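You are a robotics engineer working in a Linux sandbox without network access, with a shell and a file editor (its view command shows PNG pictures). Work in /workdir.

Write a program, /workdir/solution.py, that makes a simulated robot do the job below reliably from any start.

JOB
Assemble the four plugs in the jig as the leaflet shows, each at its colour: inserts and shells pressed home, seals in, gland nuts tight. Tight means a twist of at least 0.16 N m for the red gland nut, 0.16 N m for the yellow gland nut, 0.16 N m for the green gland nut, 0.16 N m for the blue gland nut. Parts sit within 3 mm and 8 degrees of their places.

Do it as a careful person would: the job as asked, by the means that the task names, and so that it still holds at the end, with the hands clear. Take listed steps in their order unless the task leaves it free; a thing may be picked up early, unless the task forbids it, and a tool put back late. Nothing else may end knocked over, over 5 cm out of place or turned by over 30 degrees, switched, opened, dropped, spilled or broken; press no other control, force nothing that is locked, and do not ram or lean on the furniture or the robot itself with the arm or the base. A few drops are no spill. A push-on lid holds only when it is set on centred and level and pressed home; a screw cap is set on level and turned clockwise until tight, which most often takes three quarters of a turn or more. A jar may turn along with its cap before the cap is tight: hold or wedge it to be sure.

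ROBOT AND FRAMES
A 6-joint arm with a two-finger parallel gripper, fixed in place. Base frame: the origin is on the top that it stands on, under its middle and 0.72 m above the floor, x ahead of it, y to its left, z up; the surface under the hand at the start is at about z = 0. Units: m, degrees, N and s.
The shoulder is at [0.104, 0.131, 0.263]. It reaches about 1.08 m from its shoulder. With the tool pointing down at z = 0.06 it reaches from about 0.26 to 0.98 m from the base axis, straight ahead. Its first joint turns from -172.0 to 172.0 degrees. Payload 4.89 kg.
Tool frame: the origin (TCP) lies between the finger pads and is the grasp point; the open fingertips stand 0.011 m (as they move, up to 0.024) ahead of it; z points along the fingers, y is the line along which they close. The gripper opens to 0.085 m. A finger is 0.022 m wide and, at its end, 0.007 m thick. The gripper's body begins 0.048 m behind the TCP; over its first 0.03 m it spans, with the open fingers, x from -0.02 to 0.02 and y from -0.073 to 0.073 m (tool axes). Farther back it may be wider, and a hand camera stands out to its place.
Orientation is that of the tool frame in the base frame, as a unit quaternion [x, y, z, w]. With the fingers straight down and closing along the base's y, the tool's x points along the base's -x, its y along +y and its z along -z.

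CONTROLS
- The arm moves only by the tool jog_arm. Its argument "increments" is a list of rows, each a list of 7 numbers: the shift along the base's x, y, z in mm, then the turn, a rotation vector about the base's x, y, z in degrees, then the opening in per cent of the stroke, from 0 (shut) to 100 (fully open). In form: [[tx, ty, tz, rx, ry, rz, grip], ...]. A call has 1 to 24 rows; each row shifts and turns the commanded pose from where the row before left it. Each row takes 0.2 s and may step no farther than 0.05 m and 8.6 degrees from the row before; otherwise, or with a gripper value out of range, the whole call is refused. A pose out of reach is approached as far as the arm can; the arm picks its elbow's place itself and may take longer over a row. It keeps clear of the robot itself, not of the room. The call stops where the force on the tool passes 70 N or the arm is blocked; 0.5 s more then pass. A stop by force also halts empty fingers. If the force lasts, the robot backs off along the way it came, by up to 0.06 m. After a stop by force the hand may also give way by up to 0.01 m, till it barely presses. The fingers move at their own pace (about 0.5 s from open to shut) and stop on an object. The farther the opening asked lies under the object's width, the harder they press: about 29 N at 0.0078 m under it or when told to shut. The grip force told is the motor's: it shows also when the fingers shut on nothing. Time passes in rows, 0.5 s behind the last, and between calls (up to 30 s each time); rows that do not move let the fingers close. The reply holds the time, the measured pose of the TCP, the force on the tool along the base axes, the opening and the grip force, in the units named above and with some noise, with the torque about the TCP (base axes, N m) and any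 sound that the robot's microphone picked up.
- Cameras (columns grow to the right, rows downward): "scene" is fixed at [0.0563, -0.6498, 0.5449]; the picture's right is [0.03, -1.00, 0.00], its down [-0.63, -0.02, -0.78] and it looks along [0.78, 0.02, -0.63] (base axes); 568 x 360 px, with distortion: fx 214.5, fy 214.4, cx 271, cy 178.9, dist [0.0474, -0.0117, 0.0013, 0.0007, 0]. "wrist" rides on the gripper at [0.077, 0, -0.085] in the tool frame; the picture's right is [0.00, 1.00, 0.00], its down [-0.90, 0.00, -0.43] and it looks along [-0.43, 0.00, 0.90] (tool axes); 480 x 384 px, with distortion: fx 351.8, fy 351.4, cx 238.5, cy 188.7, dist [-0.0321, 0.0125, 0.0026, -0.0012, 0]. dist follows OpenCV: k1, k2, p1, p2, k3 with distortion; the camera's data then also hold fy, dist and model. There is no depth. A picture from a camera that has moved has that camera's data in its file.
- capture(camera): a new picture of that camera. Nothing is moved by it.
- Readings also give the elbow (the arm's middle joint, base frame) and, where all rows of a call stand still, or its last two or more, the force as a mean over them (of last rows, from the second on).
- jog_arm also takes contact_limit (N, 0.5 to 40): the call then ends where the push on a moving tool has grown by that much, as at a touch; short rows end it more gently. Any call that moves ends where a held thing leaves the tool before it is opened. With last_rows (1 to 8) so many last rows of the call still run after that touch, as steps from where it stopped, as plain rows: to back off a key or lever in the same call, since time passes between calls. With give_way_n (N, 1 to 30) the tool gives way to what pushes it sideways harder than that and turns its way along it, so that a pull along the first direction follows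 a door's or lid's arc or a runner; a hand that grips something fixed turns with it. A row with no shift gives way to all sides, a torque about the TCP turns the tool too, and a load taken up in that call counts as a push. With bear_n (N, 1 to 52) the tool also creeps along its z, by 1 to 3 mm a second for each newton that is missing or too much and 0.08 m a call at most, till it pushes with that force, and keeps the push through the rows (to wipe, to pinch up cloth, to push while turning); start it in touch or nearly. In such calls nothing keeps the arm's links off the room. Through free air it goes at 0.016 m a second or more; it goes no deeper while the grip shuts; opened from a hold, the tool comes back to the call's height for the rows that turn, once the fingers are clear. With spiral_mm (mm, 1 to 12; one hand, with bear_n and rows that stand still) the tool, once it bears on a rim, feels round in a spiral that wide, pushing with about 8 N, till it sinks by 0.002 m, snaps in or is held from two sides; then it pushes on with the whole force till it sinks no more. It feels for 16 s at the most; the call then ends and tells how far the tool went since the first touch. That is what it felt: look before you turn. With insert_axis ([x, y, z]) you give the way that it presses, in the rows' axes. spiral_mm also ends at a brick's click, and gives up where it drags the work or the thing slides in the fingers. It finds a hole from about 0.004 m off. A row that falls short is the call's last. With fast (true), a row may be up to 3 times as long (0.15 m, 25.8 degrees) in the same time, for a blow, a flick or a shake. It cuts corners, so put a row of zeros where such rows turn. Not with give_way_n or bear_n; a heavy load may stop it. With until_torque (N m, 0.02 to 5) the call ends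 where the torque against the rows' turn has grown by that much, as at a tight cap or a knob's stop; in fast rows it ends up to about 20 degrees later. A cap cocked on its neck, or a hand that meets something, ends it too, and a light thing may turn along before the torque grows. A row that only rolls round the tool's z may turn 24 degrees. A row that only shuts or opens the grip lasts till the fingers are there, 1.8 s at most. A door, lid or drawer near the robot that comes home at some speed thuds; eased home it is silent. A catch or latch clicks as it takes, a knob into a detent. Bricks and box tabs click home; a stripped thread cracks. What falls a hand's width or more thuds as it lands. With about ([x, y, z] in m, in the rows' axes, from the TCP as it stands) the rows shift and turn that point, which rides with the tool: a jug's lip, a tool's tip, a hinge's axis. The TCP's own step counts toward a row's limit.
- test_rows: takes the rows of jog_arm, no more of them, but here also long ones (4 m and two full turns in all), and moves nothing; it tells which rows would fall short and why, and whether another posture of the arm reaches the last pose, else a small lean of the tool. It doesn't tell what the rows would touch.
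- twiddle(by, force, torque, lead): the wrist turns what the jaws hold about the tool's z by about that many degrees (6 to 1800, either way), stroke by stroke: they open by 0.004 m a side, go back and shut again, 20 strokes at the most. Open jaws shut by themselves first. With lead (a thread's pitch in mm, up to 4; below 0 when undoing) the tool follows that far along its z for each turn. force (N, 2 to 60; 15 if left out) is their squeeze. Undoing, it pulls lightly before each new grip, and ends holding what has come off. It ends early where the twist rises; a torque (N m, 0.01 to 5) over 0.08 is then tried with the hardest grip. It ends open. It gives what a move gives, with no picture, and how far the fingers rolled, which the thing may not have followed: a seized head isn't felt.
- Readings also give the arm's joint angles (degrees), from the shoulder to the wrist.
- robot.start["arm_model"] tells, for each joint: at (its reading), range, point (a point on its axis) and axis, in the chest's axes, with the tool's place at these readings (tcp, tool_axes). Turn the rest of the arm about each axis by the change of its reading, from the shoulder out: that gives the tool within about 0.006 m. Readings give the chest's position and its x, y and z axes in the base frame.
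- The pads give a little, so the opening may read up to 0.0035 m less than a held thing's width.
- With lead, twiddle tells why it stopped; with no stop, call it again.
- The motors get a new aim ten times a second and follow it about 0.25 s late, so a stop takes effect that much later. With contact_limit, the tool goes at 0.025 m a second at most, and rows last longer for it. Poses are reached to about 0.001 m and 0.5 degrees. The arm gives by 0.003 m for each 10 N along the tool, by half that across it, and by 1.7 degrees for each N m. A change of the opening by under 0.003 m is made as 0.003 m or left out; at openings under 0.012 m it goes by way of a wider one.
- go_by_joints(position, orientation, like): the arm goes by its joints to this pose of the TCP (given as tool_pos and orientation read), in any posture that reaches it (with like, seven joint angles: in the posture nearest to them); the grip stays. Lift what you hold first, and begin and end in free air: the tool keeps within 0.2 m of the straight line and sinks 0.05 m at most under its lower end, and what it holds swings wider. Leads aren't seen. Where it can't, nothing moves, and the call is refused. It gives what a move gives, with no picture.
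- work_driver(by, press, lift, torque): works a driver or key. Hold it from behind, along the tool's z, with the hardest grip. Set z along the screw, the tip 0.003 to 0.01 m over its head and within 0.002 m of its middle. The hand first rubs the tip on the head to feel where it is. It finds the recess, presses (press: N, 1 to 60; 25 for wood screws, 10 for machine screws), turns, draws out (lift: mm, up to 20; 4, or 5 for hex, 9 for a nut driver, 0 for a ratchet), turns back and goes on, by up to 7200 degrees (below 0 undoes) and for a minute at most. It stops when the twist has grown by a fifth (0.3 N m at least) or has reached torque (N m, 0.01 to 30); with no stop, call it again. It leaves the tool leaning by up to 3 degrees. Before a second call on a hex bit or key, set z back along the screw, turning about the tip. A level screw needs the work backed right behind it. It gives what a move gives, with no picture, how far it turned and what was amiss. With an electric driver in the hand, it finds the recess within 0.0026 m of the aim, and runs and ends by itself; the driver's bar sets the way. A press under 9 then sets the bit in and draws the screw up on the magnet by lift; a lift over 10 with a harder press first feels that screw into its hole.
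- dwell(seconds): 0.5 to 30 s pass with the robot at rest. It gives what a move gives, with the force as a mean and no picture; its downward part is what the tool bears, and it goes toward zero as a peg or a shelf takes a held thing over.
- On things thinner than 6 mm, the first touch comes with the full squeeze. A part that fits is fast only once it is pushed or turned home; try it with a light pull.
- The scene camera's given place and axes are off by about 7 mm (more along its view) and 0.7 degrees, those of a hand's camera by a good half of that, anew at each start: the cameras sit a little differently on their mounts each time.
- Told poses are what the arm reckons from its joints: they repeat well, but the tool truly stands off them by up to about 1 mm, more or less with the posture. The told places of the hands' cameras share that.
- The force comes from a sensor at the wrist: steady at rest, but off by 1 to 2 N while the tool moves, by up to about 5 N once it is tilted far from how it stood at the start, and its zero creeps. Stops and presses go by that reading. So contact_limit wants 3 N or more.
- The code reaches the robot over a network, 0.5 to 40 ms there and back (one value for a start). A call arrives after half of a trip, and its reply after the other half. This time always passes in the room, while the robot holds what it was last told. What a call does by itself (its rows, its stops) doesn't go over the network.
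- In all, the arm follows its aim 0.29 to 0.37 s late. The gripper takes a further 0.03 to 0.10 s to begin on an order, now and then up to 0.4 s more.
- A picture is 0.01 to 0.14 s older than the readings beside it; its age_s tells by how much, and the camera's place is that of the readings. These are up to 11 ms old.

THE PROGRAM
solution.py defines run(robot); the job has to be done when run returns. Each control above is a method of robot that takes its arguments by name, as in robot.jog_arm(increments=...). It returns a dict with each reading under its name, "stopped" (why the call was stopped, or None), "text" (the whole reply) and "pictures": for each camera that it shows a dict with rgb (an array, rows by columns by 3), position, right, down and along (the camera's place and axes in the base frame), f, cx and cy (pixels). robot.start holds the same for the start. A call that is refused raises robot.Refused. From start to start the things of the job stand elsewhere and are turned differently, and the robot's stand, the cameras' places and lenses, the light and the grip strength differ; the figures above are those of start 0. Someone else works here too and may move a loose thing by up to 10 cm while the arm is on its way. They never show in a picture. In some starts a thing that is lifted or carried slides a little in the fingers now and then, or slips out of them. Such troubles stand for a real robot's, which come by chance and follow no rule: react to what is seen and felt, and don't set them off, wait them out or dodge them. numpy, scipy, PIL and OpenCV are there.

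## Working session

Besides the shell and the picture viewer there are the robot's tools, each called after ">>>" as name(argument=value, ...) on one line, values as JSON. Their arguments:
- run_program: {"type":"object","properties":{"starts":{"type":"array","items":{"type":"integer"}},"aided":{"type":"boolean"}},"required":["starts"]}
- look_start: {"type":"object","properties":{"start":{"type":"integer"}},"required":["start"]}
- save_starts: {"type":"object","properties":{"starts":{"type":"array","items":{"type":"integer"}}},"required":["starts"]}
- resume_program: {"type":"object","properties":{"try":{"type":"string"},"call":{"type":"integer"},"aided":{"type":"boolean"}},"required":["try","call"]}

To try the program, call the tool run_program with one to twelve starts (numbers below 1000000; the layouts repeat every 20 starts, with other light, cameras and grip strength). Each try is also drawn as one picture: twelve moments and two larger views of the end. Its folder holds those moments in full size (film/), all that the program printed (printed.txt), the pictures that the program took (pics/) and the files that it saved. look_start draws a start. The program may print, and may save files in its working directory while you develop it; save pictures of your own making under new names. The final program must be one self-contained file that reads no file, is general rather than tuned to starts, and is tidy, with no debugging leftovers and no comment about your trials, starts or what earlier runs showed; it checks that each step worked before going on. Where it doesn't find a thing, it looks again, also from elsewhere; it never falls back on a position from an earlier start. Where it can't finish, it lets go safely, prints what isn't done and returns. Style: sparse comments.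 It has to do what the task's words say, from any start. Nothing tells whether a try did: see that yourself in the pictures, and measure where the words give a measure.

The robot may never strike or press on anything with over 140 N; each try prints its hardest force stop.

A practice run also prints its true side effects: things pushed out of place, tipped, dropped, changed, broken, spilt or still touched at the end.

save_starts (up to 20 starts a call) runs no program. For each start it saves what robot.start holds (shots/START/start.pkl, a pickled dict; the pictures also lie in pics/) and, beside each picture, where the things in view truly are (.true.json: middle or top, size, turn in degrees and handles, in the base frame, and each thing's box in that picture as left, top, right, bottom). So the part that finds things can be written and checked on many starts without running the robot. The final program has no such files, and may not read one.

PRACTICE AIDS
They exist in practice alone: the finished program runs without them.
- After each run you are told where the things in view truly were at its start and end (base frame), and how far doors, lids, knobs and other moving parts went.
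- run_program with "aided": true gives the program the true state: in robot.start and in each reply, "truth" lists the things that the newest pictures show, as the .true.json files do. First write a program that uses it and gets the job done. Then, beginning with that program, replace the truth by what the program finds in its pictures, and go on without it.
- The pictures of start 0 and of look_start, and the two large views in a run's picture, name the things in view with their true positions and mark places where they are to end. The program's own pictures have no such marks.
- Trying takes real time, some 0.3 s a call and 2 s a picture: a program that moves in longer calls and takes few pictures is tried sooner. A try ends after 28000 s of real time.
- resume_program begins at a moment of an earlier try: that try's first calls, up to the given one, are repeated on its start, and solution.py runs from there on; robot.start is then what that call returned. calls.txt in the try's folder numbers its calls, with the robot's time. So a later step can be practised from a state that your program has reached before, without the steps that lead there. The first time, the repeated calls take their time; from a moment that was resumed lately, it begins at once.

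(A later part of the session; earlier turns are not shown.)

>>> run_program(starts=[1,8,10,12,13,14,15,16,17,18,19], aided=true)

```text
start 1: the program ran to its end; ended at 934 s after 836 calls; force stops 0; side effects: none; picture: runs/020_start1/film.png
truly, at the start (base frame, m): cord seal middle [0.258, -0.25, 0.009], turned 133.0 degrees; red pin insert middle [0.867, -0.281, 0.019], turned -94.0 degrees; red plug shell middle [0.272, -0.111, 0.022], turned -31.0 degrees; red gland nut middle [0.807, -0.452, 0.011], turned 77.0 degrees; yellow pin insert middle [0.855, -0.131, 0.022], turned -135.0 degrees; yellow plug shell middle [0.144, -0.308, 0.022], turned -95.0 degrees; yellow gland nut middle [0.649, -0.307, 0.011], turned 153.0 degrees; green pin insert middle [0.708, -0.302, 0.026], turned -175.0 degrees; green plug shell middle [0.213, -0.196, 0.022], turned -165.0 degrees; green gland nut middle [0.772, -0.355, 0.011], turned -82.0 degrees; blue pin insert middle [0.656, -0.17, 0.022], turned -14.0 degrees; blue plug shell middle [0.264, -0.394, 0.022], turned -177.0 degrees; blue gland nut middle [0.836, -0.351, 0.011], turned 107.0 degrees
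truly, at the end (base frame, m): cord seal middle [0.301, -0.548, 0.009], turned -10.0 degrees; red plug shell middle [0.591, -0.21, 0.053], turned -1.0 degrees; red gland nut middle [0.807, -0.452, 0.011], turned 77.0 degrees; yellow plug shell middle [0.517, -0.21, 0.053], turned -109.0 degrees; yellow gland nut middle [0.649, -0.307, 0.011], turned 153.0 degrees; green plug shell middle [0.443, -0.21, 0.053], turned -39.0 degrees; green gland nut middle [0.772, -0.355, 0.011], turned -82.0 degrees; blue plug shell middle [0.369, -0.21, 0.053], turned -161.0 degrees; blue gland nut middle [0.836, -0.351, 0.011], turned 107.0 degrees; plug leaflet middle [0.542, -0.499, 0.133], turned -180.0 degrees
red plug: not done: gland nut
yellow plug: not done: gland nut
green plug: not done: gland nut
blue plug: not done: seal, gland nut
real 1081 cpu 160 calls 836

start 8: the program ran to its end; ended at 1923 s after 1575 calls; force stops 2, the hardest at 70 N; side effects: none; picture: runs/020_start8/film.png
truly, at the start (base frame, m): cord seal middle [0.416, -0.618, 0.009], turned 123.0 degrees; cord seal middle [0.332, -0.773, 0.009], turned -38.0 degrees; cord seal middle [0.485, -0.828, 0.009], turned -137.0 degrees; cord seal middle [0.48, -0.886, 0.009], turned -145.0 degrees; red pin insert middle [0.141, -0.248, 0.019], turned 41.0 degrees; red plug shell middle [0.103, -0.712, 0.022], turned -140.0 degrees; red gland nut middle [0.441, -0.274, 0.011], turned -86.0 degrees; yellow pin insert middle [0.133, -0.353, 0.027], turned -59.0 degrees; yellow plug shell middle [0.322, -0.845, 0.022], turned -95.0 degrees; yellow gland nut middle [0.411, -0.401, 0.011], turned -82.0 degrees; green pin insert middle [0.343, -0.381, 0.022], turned 36.0 degrees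; green plug shell middle [0.227, -0.8, 0.022], turned -28.0 degrees; green gland nut middle [0.407, -0.339, 0.011], turned -110.0 degrees; blue pin insert middle [0.167, -0.41, 0.027], turned -59.0 degrees; blue plug shell middle [0.378, -0.684, 0.022], turned -11.0 degrees; blue gland nut middle [0.447, -0.178, 0.011], turned 154.0 degrees
truly, at the end (base frame, m): cord seal middle [0.26, -0.607, 0.076], turned 98.0 degrees; cord seal middle [0.261, -0.682, 0.075], turned 132.0 degrees; green pin insert middle [0.26, -0.607, 0.029], turned 90.0 degrees; green plug shell middle [0.26, -0.607, 0.053], turned 2.0 degrees; green gland nut middle [0.26, -0.607, 0.077], turned 147.0 degrees; blue plug shell middle [0.26, -0.681, 0.052], turned -46.0 degrees; blue gland nut middle [0.26, -0.681, 0.077], turned 145.0 degrees; plug leaflet middle [0.559, -0.562, 0.133], turned -90.0 degrees; slotted block middle [0.179, -0.364, 0.012], turned -59.0 degrees
real 2200 cpu 192 calls 1575

start 10: the program ran to its end; ended at 992 s after 848 calls; force stops 0; side effects: none; picture: runs/020_start10/film.png
truly, at the start (base frame, m): cord seal middle [0.424, -0.662, 0.009], turned -86.0 degrees; cord seal middle [0.298, -0.819, 0.009], turned -60.0 degrees; cord seal middle [0.343, -0.839, 0.009], turned 162.0 degrees; red pin insert middle [0.256, -0.294, 0.027], turned -84.0 degrees; red plug shell middle [0.229, -0.84, 0.022], turned -58.0 degrees; red gland nut middle [0.373, -0.356, 0.011], turned -110.0 degrees; yellow pin insert middle [0.327, -0.203, 0.022], turned -51.0 degrees; yellow plug shell middle [0.265, -0.913, 0.022], turned -82.0 degrees; yellow gland nut middle [0.382, -0.408, 0.011], turned -68.0 degrees; green pin insert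 middle [0.262, -0.359, 0.027], turned -84.0 degrees; green plug shell middle [0.149, -0.633, 0.022], turned -68.0 degrees; green gland nut middle [0.488, -0.286, 0.011], turned 149.0 degrees; blue pin insert middle [0.196, -0.366, 0.027], turned -84.0 degrees; blue plug shell middle [0.355, -0.767, 0.022], turned -3.0 degrees; blue gland nut middle [0.425, -0.312, 0.011], turned -137.0 degrees; grey lead middle [0.425, -0.074, 0.003]
truly, at the end (base frame, m): cord seal middle [0.26, -0.681, 0.075], turned -138.0 degrees; cord seal middle [0.261, -0.607, 0.076], turned -170.0 degrees; yellow pin insert middle [0.26, -0.533, 0.029], turned -90.0 degrees; yellow plug shell middle [0.26, -0.533, 0.053], turned -136.0 degrees; yellow gland nut middle [0.26, -0.533, 0.077], turned -146.0 degrees; green plug shell middle [0.26, -0.607, 0.053], turned -53.0 degrees; green gland nut middle [0.26, -0.607, 0.077], turned 153.0 degrees; blue plug shell middle [0.26, -0.681, 0.052], turned -18.0 degrees; blue gland nut middle [0.26, -0.681, 0.077], turned -132.0 degrees; plug leaflet middle [0.558, -0.58, 0.133], turned -88.0 degrees
real 1111 cpu 92 calls 848

start 12: the program ran to its end; ended at 3028 s after 2690 calls; force stops 0; side effects: none; picture: runs/020_start12/film.png
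truly, at the start (base frame, m): cord seal middle [0.311, -0.774, 0.009], turned -173.0 degrees; cord seal middle [0.385, -0.721, 0.009], turned -152.0 degrees; cord seal middle [0.422, -0.782, 0.009], turned -56.0 degrees; cord seal middle [0.292, -0.982, 0.009], turned 34.0 degrees; red pin insert middle [0.274, -0.223, 0.027], turned -89.0 degrees; red plug shell middle [0.16, -0.811, 0.022], turned -54.0 degrees; red gland nut middle [0.318, -0.357, 0.011], turned -61.0 degrees; yellow pin insert middle [0.208, -0.202, 0.028], turned 94.0 degrees; yellow plug shell middle [0.254, -0.93, 0.022], turned -116.0 degrees; yellow gland nut middle [0.405, -0.425, 0.011], turned -88.0 degrees; green pin insert middle [0.274, -0.289, 0.027], turned -89.0 degrees; green plug shell middle [0.163, -0.714, 0.022], turned -36.0 degrees; green gland nut middle [0.416, -0.338, 0.011], turned -100.0 degrees; blue pin insert middle [0.229, -0.37, 0.022], turned 47.0 degrees; blue plug shell middle [0.335, -0.825, 0.022], turned -85.0 degrees; blue gland nut middle [0.508, -0.293, 0.011], turned 88.0 degrees
truly, at the end (base frame, m): yellow pin insert middle [0.101, -0.375, 0.027], turned -121.0 degrees; blue gland nut middle [0.042, -0.512, 0.011], turned 0.0 degrees; slotted block middle [0.095, -0.311, 0.012], turned 63.0 degrees
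yellow plug: not done: insert, shell, seal, gland nut
blue plug: not done: gland nut
real 3114 cpu 431 calls 2690

start 13: the program ran to its end; ended at 1641 s after 1357 calls; force stops 1, the hardest at 70 N; side effects: none; picture: runs/020_start13/film.png
truly, at the start (base frame, m): red pin insert middle [0.318, -0.272, 0.027], turned -90.0 degrees; red plug shell middle [0.149, -0.798, 0.022], turned 119.0 degrees; red gland nut middle [0.437, -0.3, 0.011], turned -63.0 degrees; yellow pin insert middle [0.104, -0.342, 0.022], turned -12.0 degrees; yellow plug shell middle [0.263, -0.894, 0.022], turned 85.0 degrees; yellow gland nut middle [0.392, -0.429, 0.011], turned 100.0 degrees; green pin insert middle [0.313, -0.405, 0.018], turned 138.0 degrees; green plug shell middle [0.246, -0.784, 0.022], turned -70.0 degrees; green gland nut middle [0.412, -0.368, 0.011], turned -21.0 degrees; blue pin insert middle [0.252, -0.338, 0.027], turned -90.0 degrees; blue plug shell middle [0.376, -0.774, 0.022], turned -10.0 degrees; blue gland nut middle [0.565, -0.28, 0.011], turned 150.0 degrees; slotted block middle [0.285, -0.305, 0.012], turned -90.0 degrees
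truly, at the end (base frame, m): cord seal middle [0.26, -0.607, 0.075], turned -18.0 degrees; cord seal middle [0.26, -0.681, 0.075], turned -177.0 degrees; green pin insert middle [0.26, -0.607, 0.029], turned -90.0 degrees; green plug shell middle [0.26, -0.607, 0.052], turned 91.0 degrees; green gland nut middle [0.26, -0.607, 0.077], turned 39.0 degrees; blue plug shell middle [0.26, -0.681, 0.052], turned 23.0 degrees; blue gland nut middle [0.26, -0.681, 0.077], turned 40.0 degrees; plug leaflet middle [0.568, -0.581, 0.133], turned -90.0 degrees; slotted block middle [0.285, -0.305, 0.012], turned -90.0 degrees
truly, parts that move: brown mailer left inner wall turns from 90 (shut) to 0 (open) degrees: 0 at the start, 0 to 0 on the way, 0 at the end; brown mailer left lid wing turns from 90 (shut) to 0 (open) degrees: 0 at the start, 0 to 0 on the way, 0 at the end
real 1984 cpu 145 calls 1357

start 14: the program ran to its end; ended at 1115 s after 960 calls; force stops 0; side effects: none; picture: runs/020_start14/film.png
truly, at the start (base frame, m): cord seal middle [0.341, -0.712, 0.009], turned -125.0 degrees; cord seal middle [0.423, -0.739, 0.009], turned -5.0 degrees; cord seal middle [0.497, -0.849, 0.009], turned 120.0 degrees; cord seal middle [0.438, -0.922, 0.009], turned 26.0 degrees; red pin insert middle [0.336, -0.277, 0.022], turned 117.0 degrees; red plug shell middle [0.267, -0.963, 0.022], turned -20.0 degrees; red gland nut middle [0.422, -0.27, 0.011], turned 162.0 degrees; yellow pin insert middle [0.188, -0.284, 0.027], turned -95.0 degrees; yellow plug shell middle [0.431, -0.833, 0.022], turned 94.0 degrees; yellow gland nut middle [0.36, -0.42, 0.011], turned -42.0 degrees; green pin insert middle [0.248, -0.356, 0.027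], turned -95.0 degrees; green plug shell middle [0.15, -0.697, 0.022], turned -97.0 degrees; green gland nut middle [0.418, -0.411, 0.011], turned -4.0 degrees; blue pin insert middle [0.182, -0.35, 0.027], turned -95.0 degrees; blue plug shell middle [0.225, -0.815, 0.022], turned -64.0 degrees; blue gland nut middle [0.457, -0.217, 0.011], turned -79.0 degrees
truly, at the end (base frame, m): cord seal middle [0.26, -0.533, 0.075], turned -53.0 degrees; cord seal middle [0.26, -0.607, 0.075], turned 136.0 degrees; cord seal middle [0.26, -0.681, 0.075], turned -20.0 degrees; red plug shell middle [0.26, -0.459, 0.053], turned 115.0 degrees; red gland nut middle [0.26, -0.459, 0.077], turned 71.0 degrees; yellow pin insert middle [0.26, -0.533, 0.029], turned -90.0 degrees; yellow plug shell middle [0.26, -0.533, 0.052], turned 94.0 degrees; yellow gland nut middle [0.26, -0.533, 0.077], turned -103.0 degrees; green plug shell middle [0.26, -0.607, 0.052], turned 13.0 degrees; green gland nut middle [0.26, -0.607, 0.077], turned 33.0 degrees; blue pin insert middle [0.26, -0.681, 0.029], turned -90.0 degrees; blue plug shell middle [0.26, -0.681, 0.052], turned -48.0 degrees; blue gland nut middle [0.26, -0.681, 0.076], turned 134.0 degrees; plug leaflet middle [0.562, -0.555, 0.133], turned -92.0 degrees; slotted block middle [0.218, -0.32, 0.012], turned -95.0 degrees
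real 1237 cpu 108 calls 960

start 15: the program ran to its end; ended at 1406 s after 1141 calls; force stops 0; side effects: none; picture: runs/020_start15/film.png
truly, at the start (base frame, m): cord seal middle [0.8, -0.259, 0.009], turned 69.0 degrees; cord seal middle [0.849, -0.462, 0.009], turned -179.0 degrees; cord seal middle [0.916, -0.508, 0.009], turned -174.0 degrees; cord seal middle [1.008, -0.424, 0.009], turned -172.0 degrees; red pin insert middle [0.515, 0.028, 0.022], turned 25.0 degrees; red plug shell middle [0.896, -0.581, 0.022], turned 79.0 degrees; red gland nut middle [0.578, 0.003, 0.011], turned -171.0 degrees; yellow pin insert middle [0.341, -0.184, 0.027], turned -101.0 degrees; yellow plug shell middle [0.79, -0.519, 0.022], turned -66.0 degrees; yellow gland nut middle [0.573, -0.112, 0.011], turned -18.0 degrees; green pin insert middle [0.456, -0.127, 0.027], turned -14.0 degrees; green plug shell middle [0.589, -0.454, 0.022], turned -137.0 degrees; green gland nut middle [0.719, -0.02, 0.011], turned 109.0 degrees; blue pin insert middle [0.502, -0.227, 0.019], turned -27.0 degrees; blue plug shell middle [0.826, -0.416, 0.022], turned -121.0 degrees; blue gland nut middle [0.498, -0.048, 0.011], turned 74.0 degrees
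truly, at the end (base frame, m): cord seal middle [0.683, -0.316, 0.075], turned 154.0 degrees; cord seal middle [0.736, -0.368, 0.075], turned 31.0 degrees; red plug shell middle [0.579, -0.211, 0.052], turned 61.0 degrees; red gland nut middle [0.579, -0.211, 0.077], turned 151.0 degrees; yellow pin insert middle [0.631, -0.264, 0.029], turned -45.0 degrees; yellow plug shell middle [0.631, -0.264, 0.053], turned -66.0 degrees; yellow gland nut middle [0.631, -0.264, 0.077], turned -36.0 degrees; green plug shell middle [0.684, -0.316, 0.052], turned -138.0 degrees; green gland nut middle [0.684, -0.316, 0.077], turned 22.0 degrees; blue plug shell middle [0.736, -0.369, 0.052], turned -107.0 degrees; blue gland nut middle [0.736, -0.369, 0.077], turned -26.0 degrees; plug leaflet middle [0.96, -0.175, 0.133], turned -45.0 degrees; slotted block middle [0.417, -0.151, 0.012], turned -14.0 degrees
real 1622 cpu 146 calls 1141

start 16: the program ran to its end; ended at 1389 s after 1097 calls; force stops 0; side effects: none; picture: runs/020_start16/film.png
truly, at the start (base frame, m): cord seal middle [0.887, -0.32, 0.009], turned 133.0 degrees; cord seal middle [0.835, -0.31, 0.009], turned 12.0 degrees; red pin insert middle [0.38, -0.02, 0.022], turned 17.0 degrees; red plug shell middle [0.611, -0.564, 0.022], turned 118.0 degrees; red gland nut middle [0.718, 0.105, 0.011], turned 19.0 degrees; yellow pin insert middle [0.422, -0.115, 0.027], turned -38.0 degrees; yellow plug shell middle [0.897, -0.475, 0.022], turned -174.0 degrees; yellow gland nut middle [0.594, -0.082, 0.011], turned -53.0 degrees; green pin insert middle [0.514, -0.103, 0.027], turned -38.0 degrees; green plug shell middle [0.802, -0.458, 0.022], turned -159.0 degrees; green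 gland nut middle [0.637, 0.006, 0.011], turned 157.0 degrees; blue pin insert middle [0.474, -0.155, 0.027], turned -38.0 degrees; blue plug shell middle [0.835, -0.372, 0.022], turned 45.0 degrees; blue gland nut middle [0.502, 0.064, 0.011], turned 179.0 degrees; slotted block middle [0.468, -0.109, 0.012], turned -38.0 degrees; grey lead middle [0.424, 0.178, 0.003]
truly, at the end (base frame, m): cord seal middle [0.631, -0.264, 0.076], turned 158.0 degrees; cord seal middle [0.579, -0.211, 0.075], turned 37.0 degrees; cord seal middle [0.684, -0.316, 0.076], turned 160.0 degrees; red plug shell middle [0.579, -0.211, 0.052], turned -168.0 degrees; red gland nut middle [0.579, -0.211, 0.077], turned -100.0 degrees; yellow pin insert middle [0.631, -0.264, 0.029], turned -45.0 degrees; yellow plug shell middle [0.631, -0.264, 0.053], turned -175.0 degrees; yellow gland nut middle [0.631, -0.264, 0.077], turned -69.0 degrees; green pin insert middle [0.684, -0.316, 0.029], turned -45.0 degrees; green plug shell middle [0.684, -0.316, 0.053], turned -144.0 degrees; green gland nut middle [0.684, -0.316, 0.077], turned 85.0 degrees; blue pin insert middle [0.736, -0.368, 0.029], turned -46.0 degrees; blue plug shell middle [0.736, -0.368, 0.053], turned 59.0 degrees; blue gland nut middle [0.736, -0.368, 0.077], turned 49.0 degrees; slotted block middle [0.468, -0.109, 0.012], turned -38.0 degrees; plug leaflet middle [0.903, -0.101, 0.133], turned -46.0 degrees
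truly, parts that move: brown mailer left inner wall turns from 90 (shut) to 0 (open) degrees: 0 at the start, 0 to 0 on the way, 0 at the end
real 1541 cpu 199 calls 1097

start 17: the program ran to its end; ended at 1372 s after 1141 calls; force stops 1, the hardest at 70 N; side effects: none; picture: runs/020_start17/film.png
truly, at the start (base frame, m): cord seal middle [0.875, -0.393, 0.009], turned 150.0 degrees; cord seal middle [0.933, -0.371, 0.009], turned -12.0 degrees; cord seal middle [0.959, -0.487, 0.009], turned 51.0 degrees; red pin insert middle [0.376, -0.095, 0.027], turned -13.0 degrees; red plug shell middle [0.694, -0.568, 0.022], turned -137.0 degrees; red gland nut middle [0.672, 0.049, 0.011], turned -137.0 degrees; yellow pin insert middle [0.361, -0.16, 0.027], turned -13.0 degrees; yellow plug shell middle [0.896, -0.474, 0.022], turned -76.0 degrees; yellow gland nut middle [0.616, -0.066, 0.011], turned -142.0 degrees; green pin insert middle [0.44, -0.11, 0.027], turned -13.0 degrees; green plug shell middle [0.815, -0.426, 0.022], turned 70.0 degrees; green gland nut middle [0.546, -0.065, 0.011], turned -149.0 degrees; blue pin insert middle [0.426, -0.174, 0.027], turned -13.0 degrees; blue plug shell middle [0.836, -0.346, 0.022], turned -61.0 degrees; blue gland nut middle [0.58, 0.113, 0.011], turned 107.0 degrees; slotted block middle [0.401, -0.135, 0.012], turned -13.0 degrees
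truly, at the end (base frame, m): cord seal middle [0.631, -0.264, 0.075], turned 73.0 degrees; cord seal middle [0.579, -0.212, 0.075], turned 32.0 degrees; cord seal middle [0.684, -0.316, 0.076], turned -56.0 degrees; red pin insert middle [0.579, -0.211, 0.029], turned 135.0 degrees; red plug shell middle [0.579, -0.211, 0.052], turned 145.0 degrees; red gland nut middle [0.579, -0.211, 0.077], turned 69.0 degrees; yellow plug shell middle [0.632, -0.264, 0.052], turned -103.0 degrees; yellow gland nut middle [0.632, -0.264, 0.077], turned 133.0 degrees; green pin insert middle [0.684, -0.316, 0.029], turned -46.0 degrees; green plug shell middle [0.684, -0.316, 0.053], turned 85.0 degrees; green gland nut middle [0.684, -0.316, 0.077], turned -161.0 degrees; blue plug shell middle [0.736, -0.368, 0.053], turned -76.0 degrees; blue gland nut middle [0.736, -0.368, 0.077], turned 96.0 degrees; slotted block middle [0.401, -0.135, 0.012], turned -13.0 degrees; plug leaflet middle [0.913, -0.113, 0.133], turned -41.0 degrees
real 1504 cpu 120 calls 1141

start 18: the program ran to its end; ended at 1462 s after 1151 calls; force stops 0; side effects: none; picture: runs/020_start18/film.png
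truly, at the start (base frame, m): cord seal middle [0.352, -0.643, 0.009], turned 98.0 degrees; cord seal middle [0.314, -0.66, 0.009], turned -55.0 degrees; cord seal middle [0.433, -0.773, 0.009], turned 42.0 degrees; cord seal middle [0.334, -0.818, 0.009], turned -143.0 degrees; red pin insert middle [0.309, -0.205, 0.027], turned -104.0 degrees; red plug shell middle [0.264, -0.91, 0.022], turned -103.0 degrees; red gland nut middle [0.5, -0.221, 0.011], turned -162.0 degrees; yellow pin insert middle [0.245, -0.189, 0.027], turned -104.0 degrees; yellow plug shell middle [0.249, -0.773, 0.022], turned -46.0 degrees; yellow gland nut middle [0.416, -0.312, 0.011], turned -90.0 degrees; green pin insert middle [0.293, -0.269, 0.027], turned -104.0 degrees; green plug shell middle [0.198, -0.664, 0.022], turned -59.0 degrees; green gland nut middle [0.414, -0.261, 0.011], turned 43.0 degrees; blue pin insert middle [0.161, -0.331, 0.019], turned 163.0 degrees; blue plug shell middle [0.406, -0.66, 0.022], turned -29.0 degrees; blue gland nut middle [0.402, -0.09, 0.011], turned 174.0 degrees
truly, at the end (base frame, m): cord seal middle [0.261, -0.507, 0.075], turned -20.0 degrees; cord seal middle [0.26, -0.581, 0.076], turned 171.0 degrees; red plug shell middle [0.26, -0.359, 0.052], turned 27.0 degrees; red gland nut middle [0.26, -0.359, 0.077], turned -36.0 degrees; yellow pin insert middle [0.26, -0.433, 0.029], turned -90.0 degrees; yellow plug shell middle [0.26, -0.433, 0.053], turned -76.0 degrees; yellow gland nut middle [0.26, -0.433, 0.077], turned -168.0 degrees; green plug shell middle [0.26, -0.507, 0.052], turned -45.0 degrees; green gland nut middle [0.26, -0.507, 0.077], turned -63.0 degrees; blue plug shell middle [0.26, -0.581, 0.053], turned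 -59.0 degrees; blue gland nut middle [0.26, -0.581, 0.077], turned 101.0 degrees; plug leaflet middle [0.554, -0.481, 0.133], turned -90.0 degrees
real 1655 cpu 134 calls 1151

start 19: the program ran to its end; ended at 1350 s after 1145 calls; force stops 0; side effects: none; picture: runs/020_start19/film.png
truly, at the start (base frame, m): cord seal middle [0.346, -0.68, 0.009], turned 35.0 degrees; cord seal middle [0.403, -0.662, 0.009], turned 40.0 degrees; cord seal middle [0.243, -0.904, 0.009], turned -155.0 degrees; red pin insert middle [0.176, -0.286, 0.022], turned -6.0 degrees; red plug shell middle [0.196, -0.977, 0.022], turned -45.0 degrees; red gland nut middle [0.494, -0.289, 0.011], turned -51.0 degrees; yellow pin insert middle [0.248, -0.264, 0.027], turned -88.0 degrees; yellow plug shell middle [0.387, -0.876, 0.022], turned -91.0 degrees; yellow gland nut middle [0.399, -0.426, 0.011], turned 60.0 degrees; green pin insert middle [0.316, -0.328, 0.027], turned -88.0 degrees; green plug shell middle [0.248, -0.791, 0.022], turned 127.0 degrees; green gland nut middle [0.324, -0.409, 0.011], turned -79.0 degrees; blue pin insert middle [0.249, -0.391, 0.022], turned 120.0 degrees; blue plug shell middle [0.374, -0.802, 0.022], turned -32.0 degrees; blue gland nut middle [0.387, -0.206, 0.011], turned -117.0 degrees; slotted block middle [0.282, -0.296, 0.012], turned -88.0 degrees
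truly, at the end (base frame, m): cord seal middle [0.26, -0.681, 0.075], turned -128.0 degrees; cord seal middle [0.26, -0.607, 0.076], turned 148.0 degrees; red plug shell middle [0.26, -0.459, 0.052], turned -72.0 degrees; red gland nut middle [0.26, -0.459, 0.077], turned 8.0 degrees; yellow plug shell middle [0.26, -0.533, 0.053], turned -136.0 degrees; yellow gland nut middle [0.26, -0.533, 0.077], turned -2.0 degrees; green pin insert middle [0.26, -0.607, 0.029], turned -90.0 degrees; green plug shell middle [0.26, -0.607, 0.053], turned 143.0 degrees; green gland nut middle [0.26, -0.607, 0.077], turned -152.0 degrees; blue plug shell middle [0.26, -0.681, 0.052], turned 160.0 degrees; blue gland nut middle [0.26, -0.681, 0.077], turned -13.0 degrees; plug leaflet middle [0.557, -0.561, 0.133], turned -91.0 degrees; slotted block middle [0.282, -0.296, 0.012], turned -88.0 degrees
truly, parts that move: brown mailer left inner wall turns from 90 (shut) to 0 (open) degrees: 0 at the start, 0 to 0 on the way, 0 at the end
real 1531 cpu 121 calls 1145
```

```bash
cd /workdir; wc -l src/*.py; cat tmp/sum.sh; cat lg.sh
```

```text
  103 src/10_head.py
  113 src/15_hand.py
   98 src/20_view.py
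   98 src/30_jig.py
  113 src/40_parts.py
  235 src/45_fit.py
  144 src/50_bench.py
  199 src/60_arm.py
  104 src/70_stock.py
  120 src/75_grasp.py
  346 src/80_handling.py
  178 src/90_job.py
 1851 total
#!/bin/bash
# troubles, regrasps, nut rounds of a run
for d in /workdir/runs/$1_*; do echo "--- ${d##*_} takes $(grep -c '^>> take ' $d/log.txt) rests $(grep -c '^>> set_down' $d/log.txt) refused $(grep -c 'test_rows short' $d/log.txt) | $(grep '^<< \(press\|tighten\)' $d/log.txt | awk '{printf "%s%.2f ", substr($2,1,1), $3}')"; grep "^PRINT" $d/log.txt | grep -v assembled | sed 's/PRINT Trouble: //; s/the arm was stopped on its way: stopped in row [0-9]*://' | cut -c1-60 | uniq -c | tr -s ' ' | tr '\n' ';'; echo; done
#!/bin/bash
# compact step log of a try
grep -v "^[0-9]" /workdir/runs/$1/log.txt | grep -v "^>> \(check_hold\|carry\|pick\|let_go\|locate\|push\)\|^>> has_moved\|^<< has_moved\|^>> feed\|^<< \(check_hold\|carry\|move_on\|push\)\|^  \+[~^]\|^    \|dev.py\|^!! move_on" | sed 's/\(\[[01]\.[0-9]*\), [0-9., ]*\]/\1..]/' | cut -c1-${2:-150}
```

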